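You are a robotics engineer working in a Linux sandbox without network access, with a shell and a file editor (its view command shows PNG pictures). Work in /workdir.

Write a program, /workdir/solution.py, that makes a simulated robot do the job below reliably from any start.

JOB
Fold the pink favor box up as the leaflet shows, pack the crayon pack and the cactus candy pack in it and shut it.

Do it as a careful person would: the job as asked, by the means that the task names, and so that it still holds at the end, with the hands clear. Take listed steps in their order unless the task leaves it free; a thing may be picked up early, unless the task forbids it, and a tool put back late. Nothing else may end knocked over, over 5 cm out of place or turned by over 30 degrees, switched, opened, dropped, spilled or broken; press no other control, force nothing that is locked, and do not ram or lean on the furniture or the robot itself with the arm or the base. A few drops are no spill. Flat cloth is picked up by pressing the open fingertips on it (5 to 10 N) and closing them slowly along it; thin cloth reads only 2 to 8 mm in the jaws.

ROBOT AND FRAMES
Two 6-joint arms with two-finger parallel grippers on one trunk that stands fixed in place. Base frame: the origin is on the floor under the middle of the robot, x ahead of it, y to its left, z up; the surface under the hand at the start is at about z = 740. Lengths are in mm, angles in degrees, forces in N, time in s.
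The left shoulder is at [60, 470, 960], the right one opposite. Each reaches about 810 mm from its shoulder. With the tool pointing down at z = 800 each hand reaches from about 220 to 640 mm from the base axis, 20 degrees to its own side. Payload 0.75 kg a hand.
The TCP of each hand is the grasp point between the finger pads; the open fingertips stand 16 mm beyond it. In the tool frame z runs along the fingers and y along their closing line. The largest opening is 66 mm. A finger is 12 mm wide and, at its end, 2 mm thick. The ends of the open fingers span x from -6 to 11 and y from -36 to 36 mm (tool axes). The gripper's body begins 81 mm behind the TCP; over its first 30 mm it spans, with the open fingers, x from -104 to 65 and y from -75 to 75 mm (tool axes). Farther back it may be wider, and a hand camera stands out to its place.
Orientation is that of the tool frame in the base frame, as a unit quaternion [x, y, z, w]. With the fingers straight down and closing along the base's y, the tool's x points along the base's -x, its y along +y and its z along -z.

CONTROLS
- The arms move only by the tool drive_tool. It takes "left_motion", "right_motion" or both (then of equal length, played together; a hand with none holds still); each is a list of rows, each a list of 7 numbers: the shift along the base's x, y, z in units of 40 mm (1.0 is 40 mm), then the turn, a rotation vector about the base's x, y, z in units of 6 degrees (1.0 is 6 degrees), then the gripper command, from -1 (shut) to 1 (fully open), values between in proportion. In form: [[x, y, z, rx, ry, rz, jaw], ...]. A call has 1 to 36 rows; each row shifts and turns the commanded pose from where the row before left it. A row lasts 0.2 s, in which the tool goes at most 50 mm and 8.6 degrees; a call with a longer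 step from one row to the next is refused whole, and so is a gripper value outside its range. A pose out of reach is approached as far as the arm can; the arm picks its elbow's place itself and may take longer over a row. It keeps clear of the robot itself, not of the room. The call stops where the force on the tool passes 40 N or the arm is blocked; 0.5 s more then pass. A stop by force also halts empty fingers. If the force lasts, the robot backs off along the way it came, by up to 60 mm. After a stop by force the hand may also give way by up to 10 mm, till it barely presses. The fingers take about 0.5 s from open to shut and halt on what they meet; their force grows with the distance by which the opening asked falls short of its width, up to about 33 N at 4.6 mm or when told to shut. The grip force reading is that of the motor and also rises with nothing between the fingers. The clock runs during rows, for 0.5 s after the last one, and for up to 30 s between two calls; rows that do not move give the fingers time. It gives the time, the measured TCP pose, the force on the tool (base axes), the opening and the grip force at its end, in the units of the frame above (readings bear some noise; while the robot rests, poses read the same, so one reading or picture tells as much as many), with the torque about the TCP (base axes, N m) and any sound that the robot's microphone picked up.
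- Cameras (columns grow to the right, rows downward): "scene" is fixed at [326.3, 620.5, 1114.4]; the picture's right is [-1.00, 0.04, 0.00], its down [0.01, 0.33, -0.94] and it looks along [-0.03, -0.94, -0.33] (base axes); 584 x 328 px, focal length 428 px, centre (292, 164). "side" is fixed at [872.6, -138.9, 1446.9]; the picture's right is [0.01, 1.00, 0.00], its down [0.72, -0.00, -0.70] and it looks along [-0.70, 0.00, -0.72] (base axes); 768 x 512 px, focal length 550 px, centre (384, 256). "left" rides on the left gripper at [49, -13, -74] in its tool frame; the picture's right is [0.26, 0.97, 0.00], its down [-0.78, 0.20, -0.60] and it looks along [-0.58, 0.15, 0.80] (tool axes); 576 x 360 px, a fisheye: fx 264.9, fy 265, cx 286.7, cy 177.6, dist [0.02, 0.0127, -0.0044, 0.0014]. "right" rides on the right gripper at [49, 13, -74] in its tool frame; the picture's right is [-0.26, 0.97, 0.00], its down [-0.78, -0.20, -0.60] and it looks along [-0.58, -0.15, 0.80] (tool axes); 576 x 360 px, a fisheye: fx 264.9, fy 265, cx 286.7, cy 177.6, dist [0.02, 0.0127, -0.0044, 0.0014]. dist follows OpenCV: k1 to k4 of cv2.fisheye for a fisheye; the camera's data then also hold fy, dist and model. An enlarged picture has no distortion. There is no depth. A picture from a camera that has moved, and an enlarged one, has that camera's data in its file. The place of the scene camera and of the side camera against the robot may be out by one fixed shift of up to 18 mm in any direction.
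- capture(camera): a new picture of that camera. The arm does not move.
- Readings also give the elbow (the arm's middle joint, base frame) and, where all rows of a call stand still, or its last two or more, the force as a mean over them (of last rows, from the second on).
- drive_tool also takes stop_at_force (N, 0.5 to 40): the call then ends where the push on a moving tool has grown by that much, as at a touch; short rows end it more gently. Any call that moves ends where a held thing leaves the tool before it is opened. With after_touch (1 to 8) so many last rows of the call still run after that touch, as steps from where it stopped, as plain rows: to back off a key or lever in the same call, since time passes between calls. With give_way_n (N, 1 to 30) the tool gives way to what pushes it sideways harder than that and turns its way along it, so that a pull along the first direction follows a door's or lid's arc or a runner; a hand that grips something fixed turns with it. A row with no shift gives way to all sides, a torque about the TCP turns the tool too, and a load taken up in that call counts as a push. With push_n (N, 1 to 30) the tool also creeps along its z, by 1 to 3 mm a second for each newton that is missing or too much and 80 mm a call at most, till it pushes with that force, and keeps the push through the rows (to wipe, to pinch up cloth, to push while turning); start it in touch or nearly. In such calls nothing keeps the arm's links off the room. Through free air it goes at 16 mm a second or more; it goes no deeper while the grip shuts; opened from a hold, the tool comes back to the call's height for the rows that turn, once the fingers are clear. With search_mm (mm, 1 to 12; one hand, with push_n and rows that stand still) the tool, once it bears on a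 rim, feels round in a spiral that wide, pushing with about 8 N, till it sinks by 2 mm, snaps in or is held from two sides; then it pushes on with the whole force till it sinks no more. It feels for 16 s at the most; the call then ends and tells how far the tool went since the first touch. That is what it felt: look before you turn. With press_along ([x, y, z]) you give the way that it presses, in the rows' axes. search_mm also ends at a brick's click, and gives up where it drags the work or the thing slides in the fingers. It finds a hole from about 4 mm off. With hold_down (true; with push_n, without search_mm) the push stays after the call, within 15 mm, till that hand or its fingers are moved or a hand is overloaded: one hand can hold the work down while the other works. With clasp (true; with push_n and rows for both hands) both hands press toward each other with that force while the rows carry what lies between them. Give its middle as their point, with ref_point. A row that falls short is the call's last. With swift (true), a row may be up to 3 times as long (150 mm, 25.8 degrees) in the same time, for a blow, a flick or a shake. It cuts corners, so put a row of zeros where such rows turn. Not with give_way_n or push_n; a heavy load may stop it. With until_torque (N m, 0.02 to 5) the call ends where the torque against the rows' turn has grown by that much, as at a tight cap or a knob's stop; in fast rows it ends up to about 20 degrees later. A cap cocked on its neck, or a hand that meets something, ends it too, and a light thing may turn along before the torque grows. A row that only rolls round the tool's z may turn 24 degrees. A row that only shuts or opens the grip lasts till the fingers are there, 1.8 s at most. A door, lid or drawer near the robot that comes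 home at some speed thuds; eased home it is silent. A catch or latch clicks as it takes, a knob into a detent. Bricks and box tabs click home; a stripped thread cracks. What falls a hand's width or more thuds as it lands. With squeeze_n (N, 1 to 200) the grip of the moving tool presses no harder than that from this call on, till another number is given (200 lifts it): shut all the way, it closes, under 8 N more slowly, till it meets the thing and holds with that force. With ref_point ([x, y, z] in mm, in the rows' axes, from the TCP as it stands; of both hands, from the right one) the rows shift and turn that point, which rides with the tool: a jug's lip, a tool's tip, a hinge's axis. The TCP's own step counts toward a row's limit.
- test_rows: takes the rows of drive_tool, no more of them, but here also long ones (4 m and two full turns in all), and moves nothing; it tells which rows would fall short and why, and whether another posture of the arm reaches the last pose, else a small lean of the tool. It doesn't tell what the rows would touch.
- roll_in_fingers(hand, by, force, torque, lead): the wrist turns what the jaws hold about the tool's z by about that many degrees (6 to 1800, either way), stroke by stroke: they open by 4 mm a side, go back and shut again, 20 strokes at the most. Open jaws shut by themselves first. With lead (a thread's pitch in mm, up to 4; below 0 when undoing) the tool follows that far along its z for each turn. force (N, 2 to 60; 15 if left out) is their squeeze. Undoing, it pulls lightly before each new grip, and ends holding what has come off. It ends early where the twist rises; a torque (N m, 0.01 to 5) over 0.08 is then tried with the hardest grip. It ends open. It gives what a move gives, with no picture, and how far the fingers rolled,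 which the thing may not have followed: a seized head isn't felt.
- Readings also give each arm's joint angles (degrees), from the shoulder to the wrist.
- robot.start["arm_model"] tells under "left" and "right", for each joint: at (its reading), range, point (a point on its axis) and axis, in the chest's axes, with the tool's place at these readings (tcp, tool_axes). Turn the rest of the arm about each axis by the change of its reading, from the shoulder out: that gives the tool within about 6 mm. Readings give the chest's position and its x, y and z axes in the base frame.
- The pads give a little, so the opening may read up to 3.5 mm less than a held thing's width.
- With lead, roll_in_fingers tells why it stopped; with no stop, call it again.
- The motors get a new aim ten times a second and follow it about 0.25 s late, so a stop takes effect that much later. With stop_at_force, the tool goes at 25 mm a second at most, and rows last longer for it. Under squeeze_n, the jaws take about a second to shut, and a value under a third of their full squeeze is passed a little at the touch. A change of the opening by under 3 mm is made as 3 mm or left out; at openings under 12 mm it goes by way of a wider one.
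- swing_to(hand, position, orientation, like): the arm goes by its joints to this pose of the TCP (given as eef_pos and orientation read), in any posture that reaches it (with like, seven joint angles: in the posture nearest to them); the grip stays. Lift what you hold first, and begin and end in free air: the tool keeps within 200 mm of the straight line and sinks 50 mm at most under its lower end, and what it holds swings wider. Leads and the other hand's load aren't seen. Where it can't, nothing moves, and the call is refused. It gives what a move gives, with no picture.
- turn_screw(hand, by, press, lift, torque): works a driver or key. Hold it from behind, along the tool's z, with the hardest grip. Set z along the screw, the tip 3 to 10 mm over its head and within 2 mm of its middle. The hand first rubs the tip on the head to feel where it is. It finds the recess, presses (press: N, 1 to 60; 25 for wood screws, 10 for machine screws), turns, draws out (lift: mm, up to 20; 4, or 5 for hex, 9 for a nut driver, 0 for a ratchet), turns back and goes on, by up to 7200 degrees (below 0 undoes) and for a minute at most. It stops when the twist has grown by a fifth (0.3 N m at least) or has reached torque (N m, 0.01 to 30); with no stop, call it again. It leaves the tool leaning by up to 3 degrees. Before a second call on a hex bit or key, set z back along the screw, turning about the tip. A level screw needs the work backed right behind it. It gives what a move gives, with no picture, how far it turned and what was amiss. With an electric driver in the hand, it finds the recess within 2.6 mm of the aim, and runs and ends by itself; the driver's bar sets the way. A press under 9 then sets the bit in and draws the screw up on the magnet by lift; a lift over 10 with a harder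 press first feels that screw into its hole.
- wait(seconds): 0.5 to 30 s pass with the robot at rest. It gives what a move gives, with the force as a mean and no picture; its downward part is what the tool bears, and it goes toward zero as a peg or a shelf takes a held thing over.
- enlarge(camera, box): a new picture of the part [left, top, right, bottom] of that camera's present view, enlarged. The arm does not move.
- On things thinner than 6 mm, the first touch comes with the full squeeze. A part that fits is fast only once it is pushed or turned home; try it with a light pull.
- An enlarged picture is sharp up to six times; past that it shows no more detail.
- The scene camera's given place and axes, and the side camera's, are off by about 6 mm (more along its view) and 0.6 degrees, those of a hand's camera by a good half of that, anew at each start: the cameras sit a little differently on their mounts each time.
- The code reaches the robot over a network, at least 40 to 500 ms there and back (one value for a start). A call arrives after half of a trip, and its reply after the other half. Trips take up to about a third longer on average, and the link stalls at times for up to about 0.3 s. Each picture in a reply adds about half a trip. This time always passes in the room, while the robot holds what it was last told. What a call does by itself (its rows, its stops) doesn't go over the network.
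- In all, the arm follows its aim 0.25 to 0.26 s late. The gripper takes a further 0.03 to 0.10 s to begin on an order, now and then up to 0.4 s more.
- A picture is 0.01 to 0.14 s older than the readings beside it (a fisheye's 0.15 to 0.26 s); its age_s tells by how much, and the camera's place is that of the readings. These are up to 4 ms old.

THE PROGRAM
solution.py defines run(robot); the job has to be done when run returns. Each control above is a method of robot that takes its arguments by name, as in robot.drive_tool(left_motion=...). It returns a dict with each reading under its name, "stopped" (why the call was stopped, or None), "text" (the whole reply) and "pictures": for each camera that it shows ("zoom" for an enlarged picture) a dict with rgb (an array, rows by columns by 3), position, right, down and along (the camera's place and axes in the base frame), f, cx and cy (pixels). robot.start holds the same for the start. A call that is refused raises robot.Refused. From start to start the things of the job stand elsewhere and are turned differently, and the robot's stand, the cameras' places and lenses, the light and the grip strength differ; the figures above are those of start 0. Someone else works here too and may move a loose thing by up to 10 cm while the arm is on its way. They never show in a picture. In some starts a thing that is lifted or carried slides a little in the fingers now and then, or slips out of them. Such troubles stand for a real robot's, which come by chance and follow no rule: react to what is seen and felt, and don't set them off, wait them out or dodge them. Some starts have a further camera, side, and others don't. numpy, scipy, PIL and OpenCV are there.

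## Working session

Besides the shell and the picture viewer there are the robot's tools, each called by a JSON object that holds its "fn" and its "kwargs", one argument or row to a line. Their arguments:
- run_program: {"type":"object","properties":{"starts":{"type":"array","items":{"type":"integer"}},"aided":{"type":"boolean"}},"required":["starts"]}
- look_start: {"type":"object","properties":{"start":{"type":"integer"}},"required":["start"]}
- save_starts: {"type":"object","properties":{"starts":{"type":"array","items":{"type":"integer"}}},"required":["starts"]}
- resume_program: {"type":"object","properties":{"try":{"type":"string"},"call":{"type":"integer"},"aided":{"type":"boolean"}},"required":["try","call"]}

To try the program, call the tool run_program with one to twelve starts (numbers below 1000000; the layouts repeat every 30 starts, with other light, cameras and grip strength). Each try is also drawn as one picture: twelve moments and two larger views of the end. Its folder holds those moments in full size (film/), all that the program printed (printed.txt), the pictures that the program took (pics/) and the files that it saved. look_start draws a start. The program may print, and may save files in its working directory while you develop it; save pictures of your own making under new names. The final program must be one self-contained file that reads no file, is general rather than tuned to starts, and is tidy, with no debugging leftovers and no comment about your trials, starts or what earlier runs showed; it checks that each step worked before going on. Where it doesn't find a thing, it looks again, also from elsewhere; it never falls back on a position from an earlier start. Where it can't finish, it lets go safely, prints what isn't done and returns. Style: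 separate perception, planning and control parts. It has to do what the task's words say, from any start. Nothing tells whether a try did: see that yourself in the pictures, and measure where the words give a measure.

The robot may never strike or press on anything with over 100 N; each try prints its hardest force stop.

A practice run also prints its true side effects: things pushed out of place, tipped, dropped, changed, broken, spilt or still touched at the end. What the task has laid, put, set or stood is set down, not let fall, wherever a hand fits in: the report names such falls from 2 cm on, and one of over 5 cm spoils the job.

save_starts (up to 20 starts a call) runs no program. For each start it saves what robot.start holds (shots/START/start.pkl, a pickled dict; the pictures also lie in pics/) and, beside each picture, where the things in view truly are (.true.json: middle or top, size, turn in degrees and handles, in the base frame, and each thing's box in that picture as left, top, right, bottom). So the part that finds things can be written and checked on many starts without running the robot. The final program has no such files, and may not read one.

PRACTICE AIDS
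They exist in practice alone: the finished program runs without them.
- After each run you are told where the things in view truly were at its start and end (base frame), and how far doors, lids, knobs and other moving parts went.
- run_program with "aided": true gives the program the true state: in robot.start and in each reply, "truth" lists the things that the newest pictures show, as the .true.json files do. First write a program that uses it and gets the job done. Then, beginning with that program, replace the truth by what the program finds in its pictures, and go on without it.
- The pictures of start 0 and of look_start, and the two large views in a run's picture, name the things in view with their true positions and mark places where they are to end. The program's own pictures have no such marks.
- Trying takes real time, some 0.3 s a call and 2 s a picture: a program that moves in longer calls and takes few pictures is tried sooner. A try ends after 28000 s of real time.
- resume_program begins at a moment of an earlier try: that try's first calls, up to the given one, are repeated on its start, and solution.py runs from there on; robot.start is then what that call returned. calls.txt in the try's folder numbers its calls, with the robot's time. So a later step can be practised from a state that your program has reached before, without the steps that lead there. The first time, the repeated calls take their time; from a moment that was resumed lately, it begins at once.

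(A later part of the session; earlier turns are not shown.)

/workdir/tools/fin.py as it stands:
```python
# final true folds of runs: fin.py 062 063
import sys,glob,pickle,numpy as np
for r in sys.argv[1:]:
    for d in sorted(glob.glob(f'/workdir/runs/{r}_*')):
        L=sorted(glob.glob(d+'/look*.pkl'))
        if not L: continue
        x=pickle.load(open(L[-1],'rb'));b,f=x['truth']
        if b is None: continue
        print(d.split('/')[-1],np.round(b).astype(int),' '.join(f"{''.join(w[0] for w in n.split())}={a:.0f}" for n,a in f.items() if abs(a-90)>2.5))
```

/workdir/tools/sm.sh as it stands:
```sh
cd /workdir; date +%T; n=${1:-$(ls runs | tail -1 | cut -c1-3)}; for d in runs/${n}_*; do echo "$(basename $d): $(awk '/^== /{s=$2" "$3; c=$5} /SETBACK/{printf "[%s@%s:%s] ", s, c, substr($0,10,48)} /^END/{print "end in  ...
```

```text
truly, at the end (base frame, mm): pink favor box middle [391.0, 5.0, 741.0], turned -79.0 degrees; crayon pack middle [386.0, 39.0, 752.0], turned -169.0 degrees; pink favor box inside top [395.0, 6.0, 743.0], turned -79.0 degrees; cactus candy pack middle [398.0, -22.0, 753.0], turned -170.0 degrees; pink favor box right wall top middle [407.0, -79.0, 796.0], turned to 93.5 degrees (shut 90.0, open 0.0); pink favor box left wall top middle [375.0, 89.0, 796.0], turned to 91.8 degrees (shut 90.0, open 0.0); pink favor box right front ear middle [376.0, -85.0, 768.0], turned to 89.5 degrees (shut 90.0, open 0.0); pink favor box right outer wall middle [408.0, -82.0, 769.0], turned to 89.5 degrees (shut 90.0, open 0.0); pink favor box left outer wall middle [375.0, 92.0, 769.0], turned to 89.5 degrees (shut 90.0, open 0.0); pink favor box left back ear middle [406.0, 95.0, 767.0], turned to 89.5 degrees (shut 90.0, open 0.0); pink favor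 box right inner wall middle [407.0, -75.0, 769.0], turned to 85.7 degrees (shut 90.0, open 0.0); pink favor box right lid wing middle [405.0, -66.0, 775.0], turned to 103.3 degrees (shut 90.0, open 0.0); pink favor box left inner wall middle [376.0, 85.0, 769.0], turned to 87.5 degrees (shut 90.0, open 0.0); pink favor box left lid wing middle [378.0, 76.0, 775.0], turned to 103.3 degrees (shut 90.0, open 0.0); pink favor box right back ear middle [438.0, -73.0, 767.0], turned to 89.5 degrees (shut 90.0, open 0.0); pink favor box left front ear middle [344.0, 83.0, 768.0], turned to 89.5 degrees (shut 90.0, open 0.0)
truly, parts that move: pink favor box left inner wall turns from 90 (shut) to 0 (open) degrees: 0 at the start, 0 to 109.4 on the way, 87.5 at the end; pink favor box left wall top turns from 90 (shut) to 0 (open) degrees: 0 at the start, 0 to 97.9 on the way, 91.8 at the end; pink favor box right back ear turns from 90 (shut) to 0 (open) degrees: 0 at the start, 0 to 172 on the way, 89.5 at the end; pink favor box left outer wall turns from 90 (shut) to 0 (open) degrees: -0 at the start, -0 to 90.7 on the way, 89.5 at the end; pink favor box right lid wing turns from 90 (shut) to 0 (open) degrees: 0 at the start, 0 to 172 on the way, 103.3 at the end; pink favor box left front ear turns from 90 (shut) to 0 (open) degrees: -0 at the start, -22.4 to 172 on the way, 89.5 at the end; pink favor box right wall top turns from 90 (shut) to 0 (open) degrees: 0 at the start, 0 to 98.5 on the way, 93.5 at the end; pink favor box right outer wall turns from 90 (shut) to 0 (open) degrees: -0 at the start, -0 to 90.7 on the way, 89.5 at the end

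start 41: the program ran to its end; ended at 735 s after 358 calls; force stops 0; side effects: none; picture: runs/066_start41/film.png
truly, at the start (base frame, mm): pink favor box middle [290.0, -46.0, 741.0], turned -67.0 degrees; crayon pack middle [391.0, 306.0, 749.0], turned -129.0 degrees; pink favor box inside top [293.0, -45.0, 743.0], turned -67.0 degrees; cactus candy pack middle [458.0, -387.0, 750.0], turned 70.0 degrees; pink favor box right inner wall middle [360.0, -209.0, 741.0], turned to 0.0 degrees (shut 90.0, open 0.0); pink favor box right wall top middle [348.0, -181.0, 741.0], turned to 0.0 degrees (shut 90.0, open 0.0); pink favor box right outer wall middle [335.0, -153.0, 741.0], turned to -0.0 degrees (shut 90.0, open 0.0); pink favor box right front ear middle [257.0, -180.0, 741.0], turned to -0.0 degrees (shut 90.0, open 0.0); pink favor box right back ear middle [409.0, -114.0, 741.0], turned to 0.0 degrees (shut 90.0, open 0.0); pink favor box left outer wall middle [244.0, 60.0, 741.0], turned to -0.0 degrees (shut 90.0, open 0.0); pink favor box left back ear middle [322.0, 87.0, 741.0], turned to 0.0 degrees (shut 90.0, open 0.0); pink favor box left wall top middle [232.0, 89.0, 741.0], turned to 0.0 degrees (shut 90.0, open 0.0); pink favor box left inner wall middle [220.0, 117.0, 741.0], turned to 0.0 degrees (shut 90.0, open 0.0); pink favor box right lid wing middle [482.0, -69.0, 741.0], turned to 0.0 degrees (shut 90.0, open 0.0); pink favor box front wall middle [213.0, -79.0, 741.0], turned to 0.0 degrees (shut 90.0, open 0.0); pink favor box back wall middle [367.0, -13.0, 741.0], turned to -0.0 degrees (shut 90.0, open 0.0)
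truly, at the end (base frame, mm): pink favor box middle [389.0, -4.0, 741.0], turned -81.0 degrees; crayon pack middle [384.0, 29.0, 752.0], turned -171.0 degrees; pink favor box inside top [393.0, -3.0, 743.0], turned -81.0 degrees; cactus candy pack middle [393.0, -33.0, 753.0], turned -172.0 degrees; pink favor box right wall top middle [403.0, -88.0, 796.0], turned to 93.5 degrees (shut 90.0, open 0.0); pink favor box left wall top middle [375.0, 80.0, 796.0], turned to 92.1 degrees (shut 90.0, open 0.0); pink favor box right outer wall middle [403.0, -91.0, 769.0], turned to 89.5 degrees (shut 90.0, open 0.0); pink favor box left outer wall middle [374.0, 83.0, 769.0], turned to 89.5 degrees (shut 90.0, open 0.0); pink favor box left back ear middle [405.0, 85.0, 767.0], turned to 89.5 degrees (shut 90.0, open 0.0); pink favor box right inner wall middle [402.0, -84.0, 769.0], turned to 85.7 degrees (shut 90.0, open 0.0); pink favor box right lid wing middle [401.0, -75.0, 775.0], turned to 103.3 degrees (shut 90.0, open 0.0); pink favor box left inner wall middle [375.0, 76.0, 769.0], turned to 87.1 degrees (shut 90.0, open 0.0); pink favor box left lid wing middle [377.0, 68.0, 775.0], turned to 103.3 degrees (shut 90.0, open 0.0); pink favor box lid middle [389.0, -4.0, 794.0], turned to 91.2 degrees (shut 90.0, open 0.0); pink favor box front wall middle [333.0, -13.0, 769.0], turned to 89.2 degrees (shut 90.0, open 0.0); pink favor box tuck flap middle [336.0, -13.0, 768.0], turned to 88.4 degrees (shut 90.0, open 0.0)
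truly, parts that move: pink favor box right inner wall turns from 90 (shut) to 0 (open) degrees: 0 at the start, 0 to 110 on the way, 85.7 at the end; pink favor box right wall top turns from 90 (shut) to 0 (open) degrees: 0 at the start, 0 to 98.6 on the way, 93.5 at the end; pink favor box right outer wall turns from 90 (shut) to 0 (open) degrees: -0 at the start, -0 to 90.8 on the way, 89.5 at the end; pink favor box right front ear turns from 90 (shut) to 0 (open) degrees: -0 at the start, -28.6 to 172 on the way, 89.5 at the end; pink favor box right back ear turns from 90 (shut) to 0 (open) degrees: 0 at the start, 0 to 172 on the way, 89.5 at the end; pink favor box left outer wall turns from 90 (shut) to 0 (open) degrees: -0 at the start, -0 to 90.9 on the way, 89.5 at the end; pink favor box left back ear turns from 90 (shut) to 0 (open) degrees: 0 at the start, 0 to 172 on the way, 89.5 at the end; pink favor box left wall top turns from 90 (shut) to 0 (open) degrees: 0 at the start, 0 to 97.8 on the way, 92.1 at the end

start 44: the program ran to its end; ended at 704 s after 383 calls; force stops 0; side effects: none; picture: runs/066_start44/film.png
truly, at the start (base frame, mm): pink favor box middle [350.0, -52.0, 741.0], turned -129.0 degrees; crayon pack middle [540.0, 237.0, 749.0], turned 146.0 degrees; pink favor box inside top [353.0, -55.0, 743.0], turned -129.0 degrees; cactus candy pack middle [335.0, -287.0, 750.0], turned 41.0 degrees; pink favor box left front ear middle [355.0, 85.0, 741.0], turned to -0.0 degrees (shut 90.0, open 0.0); pink favor box left outer wall middle [423.0, 38.0, 741.0], turned to -0.0 degrees (shut 90.0, open 0.0); pink favor box front wall middle [285.0, 0.0, 741.0], turned to 0.0 degrees (shut 90.0, open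 0.0); pink favor box left wall top middle [442.0, 62.0, 741.0], turned to 0.0 degrees (shut 90.0, open 0.0); pink favor box left inner wall middle [461.0, 86.0, 741.0], turned to 0.0 degrees (shut 90.0, open 0.0); pink favor box left back ear middle [483.0, -19.0, 741.0], turned to 0.0 degrees (shut 90.0, open 0.0); pink favor box back wall middle [416.0, -105.0, 741.0], turned to -0.0 degrees (shut 90.0, open 0.0); pink favor box right front ear middle [217.0, -86.0, 741.0], turned to -0.0 degrees (shut 90.0, open 0.0); pink favor box right outer wall middle [277.0, -142.0, 741.0], turned to -0.0 degrees (shut 90.0, open 0.0); pink favor box right back ear middle [346.0, -189.0, 741.0], turned to 0.0 degrees (shut 90.0, open 0.0); pink favor box right wall top middle [258.0, -167.0, 741.0], turned to 0.0 degrees (shut 90.0, open 0.0); pink favor box right inner wall middle [239.0, -190.0, 741.0], turned to 0.0 degrees (shut 90.0, open 0.0)
truly, at the end (base frame, mm): pink favor box middle [384.0, 12.0, 741.0], turned -81.0 degrees; crayon pack middle [381.0, 45.0, 752.0], turned -170.0 degrees; pink favor box inside top [388.0, 12.0, 743.0], turned -81.0 degrees; cactus candy pack middle [390.0, -18.0, 753.0], turned 8.0 degrees; pink favor box right wall top middle [398.0, -72.0, 796.0], turned to 93.6 degrees (shut 90.0, open 0.0); pink favor box left wall top middle [370.0, 96.0, 796.0], turned to 92.0 degrees (shut 90.0, open 0.0); pink favor box right front ear middle [367.0, -78.0, 768.0], turned to 89.5 degrees (shut 90.0, open 0.0); pink favor box right outer wall middle [399.0, -76.0, 769.0], turned to 89.5 degrees (shut 90.0, open 0.0); pink favor box left outer wall middle [370.0, 99.0, 769.0], turned to 89.5 degrees (shut 90.0, open 0.0); pink favor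 box left back ear middle [401.0, 101.0, 767.0], turned to 89.5 degrees (shut 90.0, open 0.0); pink favor box right inner wall middle [398.0, -69.0, 769.0], turned to 85.7 degrees (shut 90.0, open 0.0); pink favor box left inner wall middle [371.0, 92.0, 769.0], turned to 87.3 degrees (shut 90.0, open 0.0); pink favor box right lid wing middle [396.0, -60.0, 775.0], turned to 103.3 degrees (shut 90.0, open 0.0); pink favor box left lid wing middle [372.0, 83.0, 775.0], turned to 103.3 degrees (shut 90.0, open 0.0); pink favor box right back ear middle [429.0, -67.0, 767.0], turned to 89.5 degrees (shut 90.0, open 0.0); pink favor box left front ear middle [339.0, 90.0, 768.0], turned to 89.5 degrees (shut 90.0, open 0.0)
truly, parts that move: pink favor box left front ear turns from 90 (shut) to 0 (open) degrees: -0 at the start, -20.7 to 172 on the way, 89.5 at the end; pink favor box left outer wall turns from 90 (shut) to 0 (open) degrees: -0 at the start, -0 to 91.2 on the way, 89.5 at the end; pink favor box front wall turns from 90 (shut) to 0 (open) degrees: 0 at the start, 0 to 144.3 on the way, 89.2 at the end; pink favor box left wall top turns from 90 (shut) to 0 (open) degrees: 0 at the start, 0 to 97.6 on the way, 92 at the end; pink favor box left inner wall turns from 90 (shut) to 0 (open) degrees: 0 at the start, 0 to 111.1 on the way, 87.3 at the end; pink favor box left back ear turns from 90 (shut) to 0 (open) degrees: 0 at the start, 0 to 172 on the way, 89.5 at the end; pink favor box back wall turns from 90 (shut) to 0 (open) degrees: -0 at the start, -0 to 94.6 on the way, 91.3 at the end; pink favor box right front ear turns from 90 (shut) to 0 (open) degrees: -0 at the start, -20.7 to 172 on the way, 89.5 at the end
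10 pack the crayon pack is not in the fingers

start 46: the program ran to its end; ended at 1042 s after 517 calls; force stops 0; side effects: favor box is still touched; favor box back is still touched; favor box right back ear is still touched; picture: runs/066_start46/film.png
truly, at the start (base frame, mm): pink favor box middle [329.0, 38.0, 741.0], turned -72.0 degrees; crayon pack middle [374.0, 352.0, 749.0], turned 144.0 degrees; pink favor box inside top [333.0, 39.0, 743.0], turned -72.0 degrees; cactus candy pack middle [377.0, -245.0, 750.0], turned 93.0 degrees; pink favor box left back ear middle [373.0, 168.0, 741.0], turned to 0.0 degrees (shut 90.0, open 0.0); pink favor box left wall top middle [283.0, 177.0, 741.0], turned to 0.0 degrees (shut 90.0, open 0.0); pink favor box left inner wall middle [273.0, 206.0, 741.0], turned to 0.0 degrees (shut 90.0, open 0.0); pink favor box left outer wall middle [293.0, 148.0, 741.0], turned to -0.0 degrees (shut 90.0, open 0.0); pink favor box left lid wing middle [458.0, 183.0, 741.0], turned to 0.0 degrees (shut 90.0, open 0.0); pink favor box back wall middle [409.0, 64.0, 741.0], turned to -0.0 degrees (shut 90.0, open 0.0); pink favor box right front ear middle [286.0, -92.0, 741.0], turned to -0.0 degrees (shut 90.0, open 0.0); pink favor box left front ear middle [216.0, 116.0, 741.0], turned to -0.0 degrees (shut 90.0, open 0.0); pink favor box lid middle [487.0, 91.0, 741.0], turned to -0.0 degrees (shut 90.0, open 0.0); pink favor box right outer wall middle [366.0, -72.0, 741.0], turned to -0.0 degrees (shut 90.0, open 0.0); pink favor box front wall middle [250.0, 11.0, 741.0], turned to 0.0 degrees (shut 90.0, open 0.0); pink favor box right wall top middle [376.0, -102.0, 741.0], turned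 to 0.0 degrees (shut 90.0, open 0.0)
truly, at the end (base frame, mm): pink favor box middle [363.0, 46.0, 741.0], turned -127.0 degrees; crayon pack middle [497.0, 386.0, 749.0], turned -150.0 degrees; pink favor box inside top [366.0, 43.0, 743.0], turned -127.0 degrees; cactus candy pack middle [501.0, -383.0, 750.0], turned 150.0 degrees; pink favor box right back ear middle [348.0, -35.0, 769.0], turned to 116.3 degrees (shut 90.0, open 0.0); pink favor box front wall middle [314.0, 82.0, 768.0], turned to 79.7 degrees (shut 90.0, open 0.0); pink favor box right outer wall middle [294.0, -47.0, 742.0], turned to 0.1 degrees (shut 90.0, open 0.0); pink favor box left front ear middle [385.0, 137.0, 772.0], turned to 86.4 degrees (shut 90.0, open 0.0); pink favor box right lid wing middle [352.0, -66.0, 853.0], turned to 14.1 degrees (shut 90.0, open 0.0); pink favor box back wall middle [410.0, 11.0, 769.0], turned to 86.7 degrees (shut 90.0, open 0.0); pink favor box right front ear middle [283.0, 0.0, 772.0], turned to 92.5 degrees (shut 90.0, open 0.0); pink favor box right wall top middle [275.0, -72.0, 742.0], turned to 0.1 degrees (shut 90.0, open 0.0); pink favor box left back ear middle [441.0, 94.0, 769.0], turned to 89.5 degrees (shut 90.0, open 0.0); pink favor box left outer wall middle [426.0, 130.0, 763.0], turned to 50.9 degrees (shut 90.0, open 0.0); pink favor box left inner wall middle [422.0, 124.0, 802.0], turned to 68.9 degrees (shut 90.0, open 0.0); pink favor box lid middle [413.0, 8.0, 851.0], turned to 0.2 degrees (shut 90.0, open 0.0)
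truly, parts that move: pink favor box left back ear turns from 90 (shut) to 0 (open) degrees: 0 at the start, 0 to 172 on the way, 89.5 at the end; pink favor box left wall top turns from 90 (shut) to 0 (open) degrees: 0 at the start, 0 to 72.9 on the way, 37.1 at the end; pink favor box left inner wall turns from 90 (shut) to 0 (open) degrees: 0 at the start, 0 to 120.8 on the way, 68.9 at the end; pink favor box left outer wall turns from 90 (shut) to 0 (open) degrees: -0 at the start, -0 to 90.9 on the way, 50.9 at the end; pink favor box left lid wing turns from 90 (shut) to 0 (open) degrees: 0 at the start, 0 to 0.1 on the way, 0.1 at the end; pink favor box back wall turns from 90 (shut) to 0 (open) degrees: -0 at the start, -0 to 95.6 on the way, 86.7 at the end; pink favor box right front ear turns from 90 (shut) to 0 (open) degrees: -0 at the start, -21 to 172 on the way, 92.5 at the end; pink favor box left front ear turns from 90 (shut) to 0 (open) degrees: -0 at the start, -21 to 172 on the way, 86.4 at the end
8 lock_side the left wall has sprung open
8 lock_side the left wall has sprung open
8 lock_side the left wall has sprung open
8 lock_side the left wall has sprung open
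8 lock_side right hand out of reach, approached as far as the arm can in

start 49: the program ran to its end; ended at 579 s after 357 calls; force stops 0; side effects: none; picture: runs/066_start49/film.png
truly, at the start (base frame, mm): pink favor box middle [346.0, -62.0, 741.0], turned -110.0 degrees; crayon pack middle [344.0, 274.0, 749.0], turned 87.0 degrees; pink favor box inside top [349.0, -63.0, 743.0], turned -110.0 degrees; cactus candy pack middle [588.0, -273.0, 750.0], turned 172.0 degrees; pink favor box left front ear middle [307.0, 70.0, 741.0], turned to -0.0 degrees (shut 90.0, open 0.0); pink favor box right back ear middle [385.0, -194.0, 741.0], turned to 0.0 degrees (shut 90.0, open 0.0); pink favor box left inner wall middle [408.0, 104.0, 741.0], turned to 0.0 degrees (shut 90.0, open 0.0); pink favor box left wall top middle [397.0, 76.0, 741.0], turned to 0.0 degrees (shut 90.0, open 0.0); pink favor box right wall top middle [294.0, -199.0, 741.0], turned to 0.0 degrees (shut 90.0, open 0.0); pink favor box right outer wall middle [305.0, -170.0, 741.0], turned to -0.0 degrees (shut 90.0, open 0.0); pink favor box left outer wall middle [386.0, 47.0, 741.0], turned to -0.0 degrees (shut 90.0, open 0.0); pink favor box right inner wall middle [284.0, -228.0, 741.0], turned to 0.0 degrees (shut 90.0, open 0.0); pink favor box right lid wing middle [469.0, -211.0, 741.0], turned to 0.0 degrees (shut 90.0, open 0.0); pink favor box back wall middle [425.0, -91.0, 741.0], turned to -0.0 degrees (shut 90.0, open 0.0); pink favor box right front ear middle [230.0, -136.0, 741.0], turned to -0.0 degrees (shut 90.0, open 0.0); pink favor box front wall middle [267.0, -32.0, 741.0], turned to 0.0 degrees (shut 90.0, open 0.0)
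truly, at the end (base frame, mm): pink favor box middle [392.0, 13.0, 741.0], turned -80.0 degrees; crayon pack middle [383.0, 46.0, 752.0], turned 10.0 degrees; pink favor box inside top [396.0, 14.0, 743.0], turned -80.0 degrees; cactus candy pack middle [397.0, -16.0, 753.0], turned -171.0 degrees; pink favor box right wall top middle [407.0, -71.0, 796.0], turned to 93.6 degrees (shut 90.0, open 0.0); pink favor box left wall top middle [378.0, 97.0, 797.0], turned to 78.3 degrees (shut 90.0, open 0.0); pink favor box right front ear middle [376.0, -76.0, 768.0], turned to 89.5 degrees (shut 90.0, open 0.0); pink favor box right outer wall middle [408.0, -74.0, 769.0], turned to 89.5 degrees (shut 90.0, open 0.0); pink favor box left outer wall middle [377.0, 100.0, 769.0], turned to 89.6 degrees (shut 90.0, open 0.0); pink favor box left back ear middle [408.0, 102.0, 767.0], turned to 89.5 degrees (shut 90.0, open 0.0); pink favor box right inner wall middle [407.0, -67.0, 769.0], turned to 85.6 degrees (shut 90.0, open 0.0); pink favor box left inner wall middle [378.0, 93.0, 771.0], turned to 100.8 degrees (shut 90.0, open 0.0); pink favor box right lid wing middle [405.0, -58.0, 775.0], turned to 103.3 degrees (shut 90.0, open 0.0); pink favor box left lid wing middle [380.0, 84.0, 775.0], turned to 103.3 degrees (shut 90.0, open 0.0); pink favor box left front ear middle [346.0, 91.0, 768.0], turned to 89.5 degrees (shut 90.0, open 0.0); pink favor box right back ear middle [438.0, -65.0, 767.0], turned to 89.5 degrees (shut 90.0, open 0.0)
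truly, parts that move: pink favor box left front ear turns from 90 (shut) to 0 (open) degrees: -0 at the start, -21.6 to 172 on the way, 89.5 at the end; pink favor box right back ear turns from 90 (shut) to 0 (open) degrees: 0 at the start, 0 to 172 on the way, 89.5 at the end; pink favor box left inner wall turns from 90 (shut) to 0 (open) degrees: 0 at the start, 0 to 111.4 on the way, 100.8 at the end; pink favor box left wall top turns from 90 (shut) to 0 (open) degrees: 0 at the start, 0 to 81.5 on the way, 78.3 at the end; pink favor box right wall top turns from 90 (shut) to 0 (open) degrees: 0 at the start, 0 to 98.6 on the way, 93.6 at the end; pink favor box right outer wall turns from 90 (shut) to 0 (open) degrees: -0 at the start, -0 to 90.9 on the way, 89.5 at the end; pink favor box left outer wall turns from 90 (shut) to 0 (open) degrees: -0 at the start, -0 to 91.1 on the way, 89.6 at the end; pink favor box right inner wall turns from 90 (shut) to 0 (open) degrees: 0 at the start, 0 to 110.3 on the way, 85.6 at the end
```

```bash
cd /workdir && bash tools/sm.sh; python3 tools/fin.py $(ls runs | tail -1 | cut -c1-3)
```

```text
00:05:47
066_start15: [3 pry_wing@68: the wing lies flat] end in 13 shut_lid t=638 real=887
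066_start18: [8 lock_side@178: the left wall has sprung open] [8 lock_side@260: the left wall has sprung open] [8 lock_side@352: the left wall has sprung open] [8 lock_side@434: the left wall has sprung open] [8 lock_side@521: right hand out of reach, approached as far as t] end in 8 lock_side t=893 real=1280
066_start30: end in 13 shut_lid t=730 real=955
066_start31: end in 13 shut_lid t=751 real=964
066_start32: end in 13 shut_lid t=598 real=833
066_start34: [13 shut_lid@338: the flap is not behind the front wall] [13 shut_lid@354: left hand out of reach, approached as far as th] [13 shut_lid@387: stopped in row 36 (left hand): the arm was bloc] end in 13 shut_lid t=740 real=987
066_start37: [8 lock_side@171: the left wall has sprung open] [8 lock_side@256: the left wall has sprung open] [8 lock_side@348: the left wall has sprung open] [8 lock_side@428: right hand out of reach, approached as far as t] [8 lock_side@450: right hand out of reach, approached as far as t] end in 8 lock_side t=730 real=1046
066_start40: end in 13 shut_lid t=645 real=876
066_start41: end in 13 shut_lid t=733 real=982
066_start44: [10 pack@266: the crayon pack is not in the fingers] end in 13 shut_lid t=703 real=953
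066_start46: [8 lock_side@169: the left wall has sprung open] [8 lock_side@252: the left wall has sprung open] [8 lock_side@337: the left wall has sprung open] [8 lock_side@421: the left wall has sprung open] [8 lock_side@500: right hand out of reach, approached as far as t] end in 8 lock_side t=1041 real=1419
066_start49: end in 13 shut_lid t=578 real=801
066_start15 [373   4   6] lt=85 li=94 lw=103 rt=93 ri=86 rw=103
066_start18 [351  45 -30] f=81 b=44 l=-1 t=0 lfe=86 lo=51 lt=36 li=70 lw=0 rbe=104 ro=0 rt=0 ri=-0 rw=16
066_start30 [394   3   8] li=87 lw=103 rt=94 ri=86 rw=103
066_start31 [377  -6  10] lw=103 rt=94 ri=86 rw=103
066_start32 [389   1  14] li=87 lw=103 rt=94 ri=86 rw=103
066_start34 [371  -3  20] l=66 t=102 lw=103 rt=93 ri=86 rw=103
066_start37 [350  90 -51] f=74 b=45 l=-1 t=0 lfe=86 lo=50 lt=39 li=66 lw=0 rbe=104 ro=0 rt=0 ri=-0 rw=13
066_start40 [391   5  11] lw=103 rt=94 ri=86 rw=103
066_start41 [389  -4   9] li=87 lw=103 rt=94 ri=86 rw=103
066_start44 [384  12   9] li=87 lw=103 rt=94 ri=86 rw=103
066_start46 [365  45 -35] f=80 b=44 l=-0 t=0 lfe=86 lo=51 lt=37 li=69 lw=0 rbe=104 ro=0 rt=0 ri=-0 rw=14
066_start49 [392  13  10] lt=78 li=101 lw=103 rt=94 ri=86 rw=103
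```

```bash
cd /workdir; wc -l src/*.py; ls tools runs | head -150
```

```text
  198 src/a_geometry.py
  416 src/b_perception.py
  254 src/c_control.py
  736 src/d_planning.py
 1604 total
runs:
002_start0
003_start0
004_start19
005_start19
006_start19
007_start19
008_start19
009_start19
010_start19
011_start19
012_start19
013_start19
014_start19
015_start19
016_start19
017_start19
018_start19
019_start19
020_start19
021_start19
022_start19
023_start19
024_start19
025_start19
026_start19
027_start19
028_start19
029_start19
030_start19
031_start19
032_start19
033_start19
034_start19
035_start19
036_start19
037_start19
038_start19
039_start19
040_start19
041_start19
042_start19
043_start19
044_start19
045_start19
046_start19
047_start19
048_start19
049_start19
050_start19
051_start19
052_start19
053_start19
054_start19
055_start19
056_start19
057_start0
057_start10
057_start14
058_start0
059_start0
059_start10
059_start14
059_start3
060_start0
060_start10
060_start14
060_start3
061_start0
061_start1
061_start2
061_start3
061_start4
061_start5
061_start6
061_start7
062_start11
062_start12
062_start14
062_start2
062_start4
062_start5
062_start6
062_start7
062_start8
062_start9
063_start1
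063_start13
063_start15
063_start16
063_start17
063_start18
063_start19
063_start33
063_start6
063_start8
064_start18
065_start18
066_start15
066_start18
066_start30
066_start31
066_start32
066_start34
066_start37
066_start40
066_start41
066_start44
066_start46
066_start49

tools:
build.py
dev.py
dry.py
dry2.py
dry_extra.py
ed.py
fin.py
geo.py
last.sh
ld.py
lg.sh
mk.py
mont.py
opt.py
show.py
sm.sh
st.py
tr.py
```

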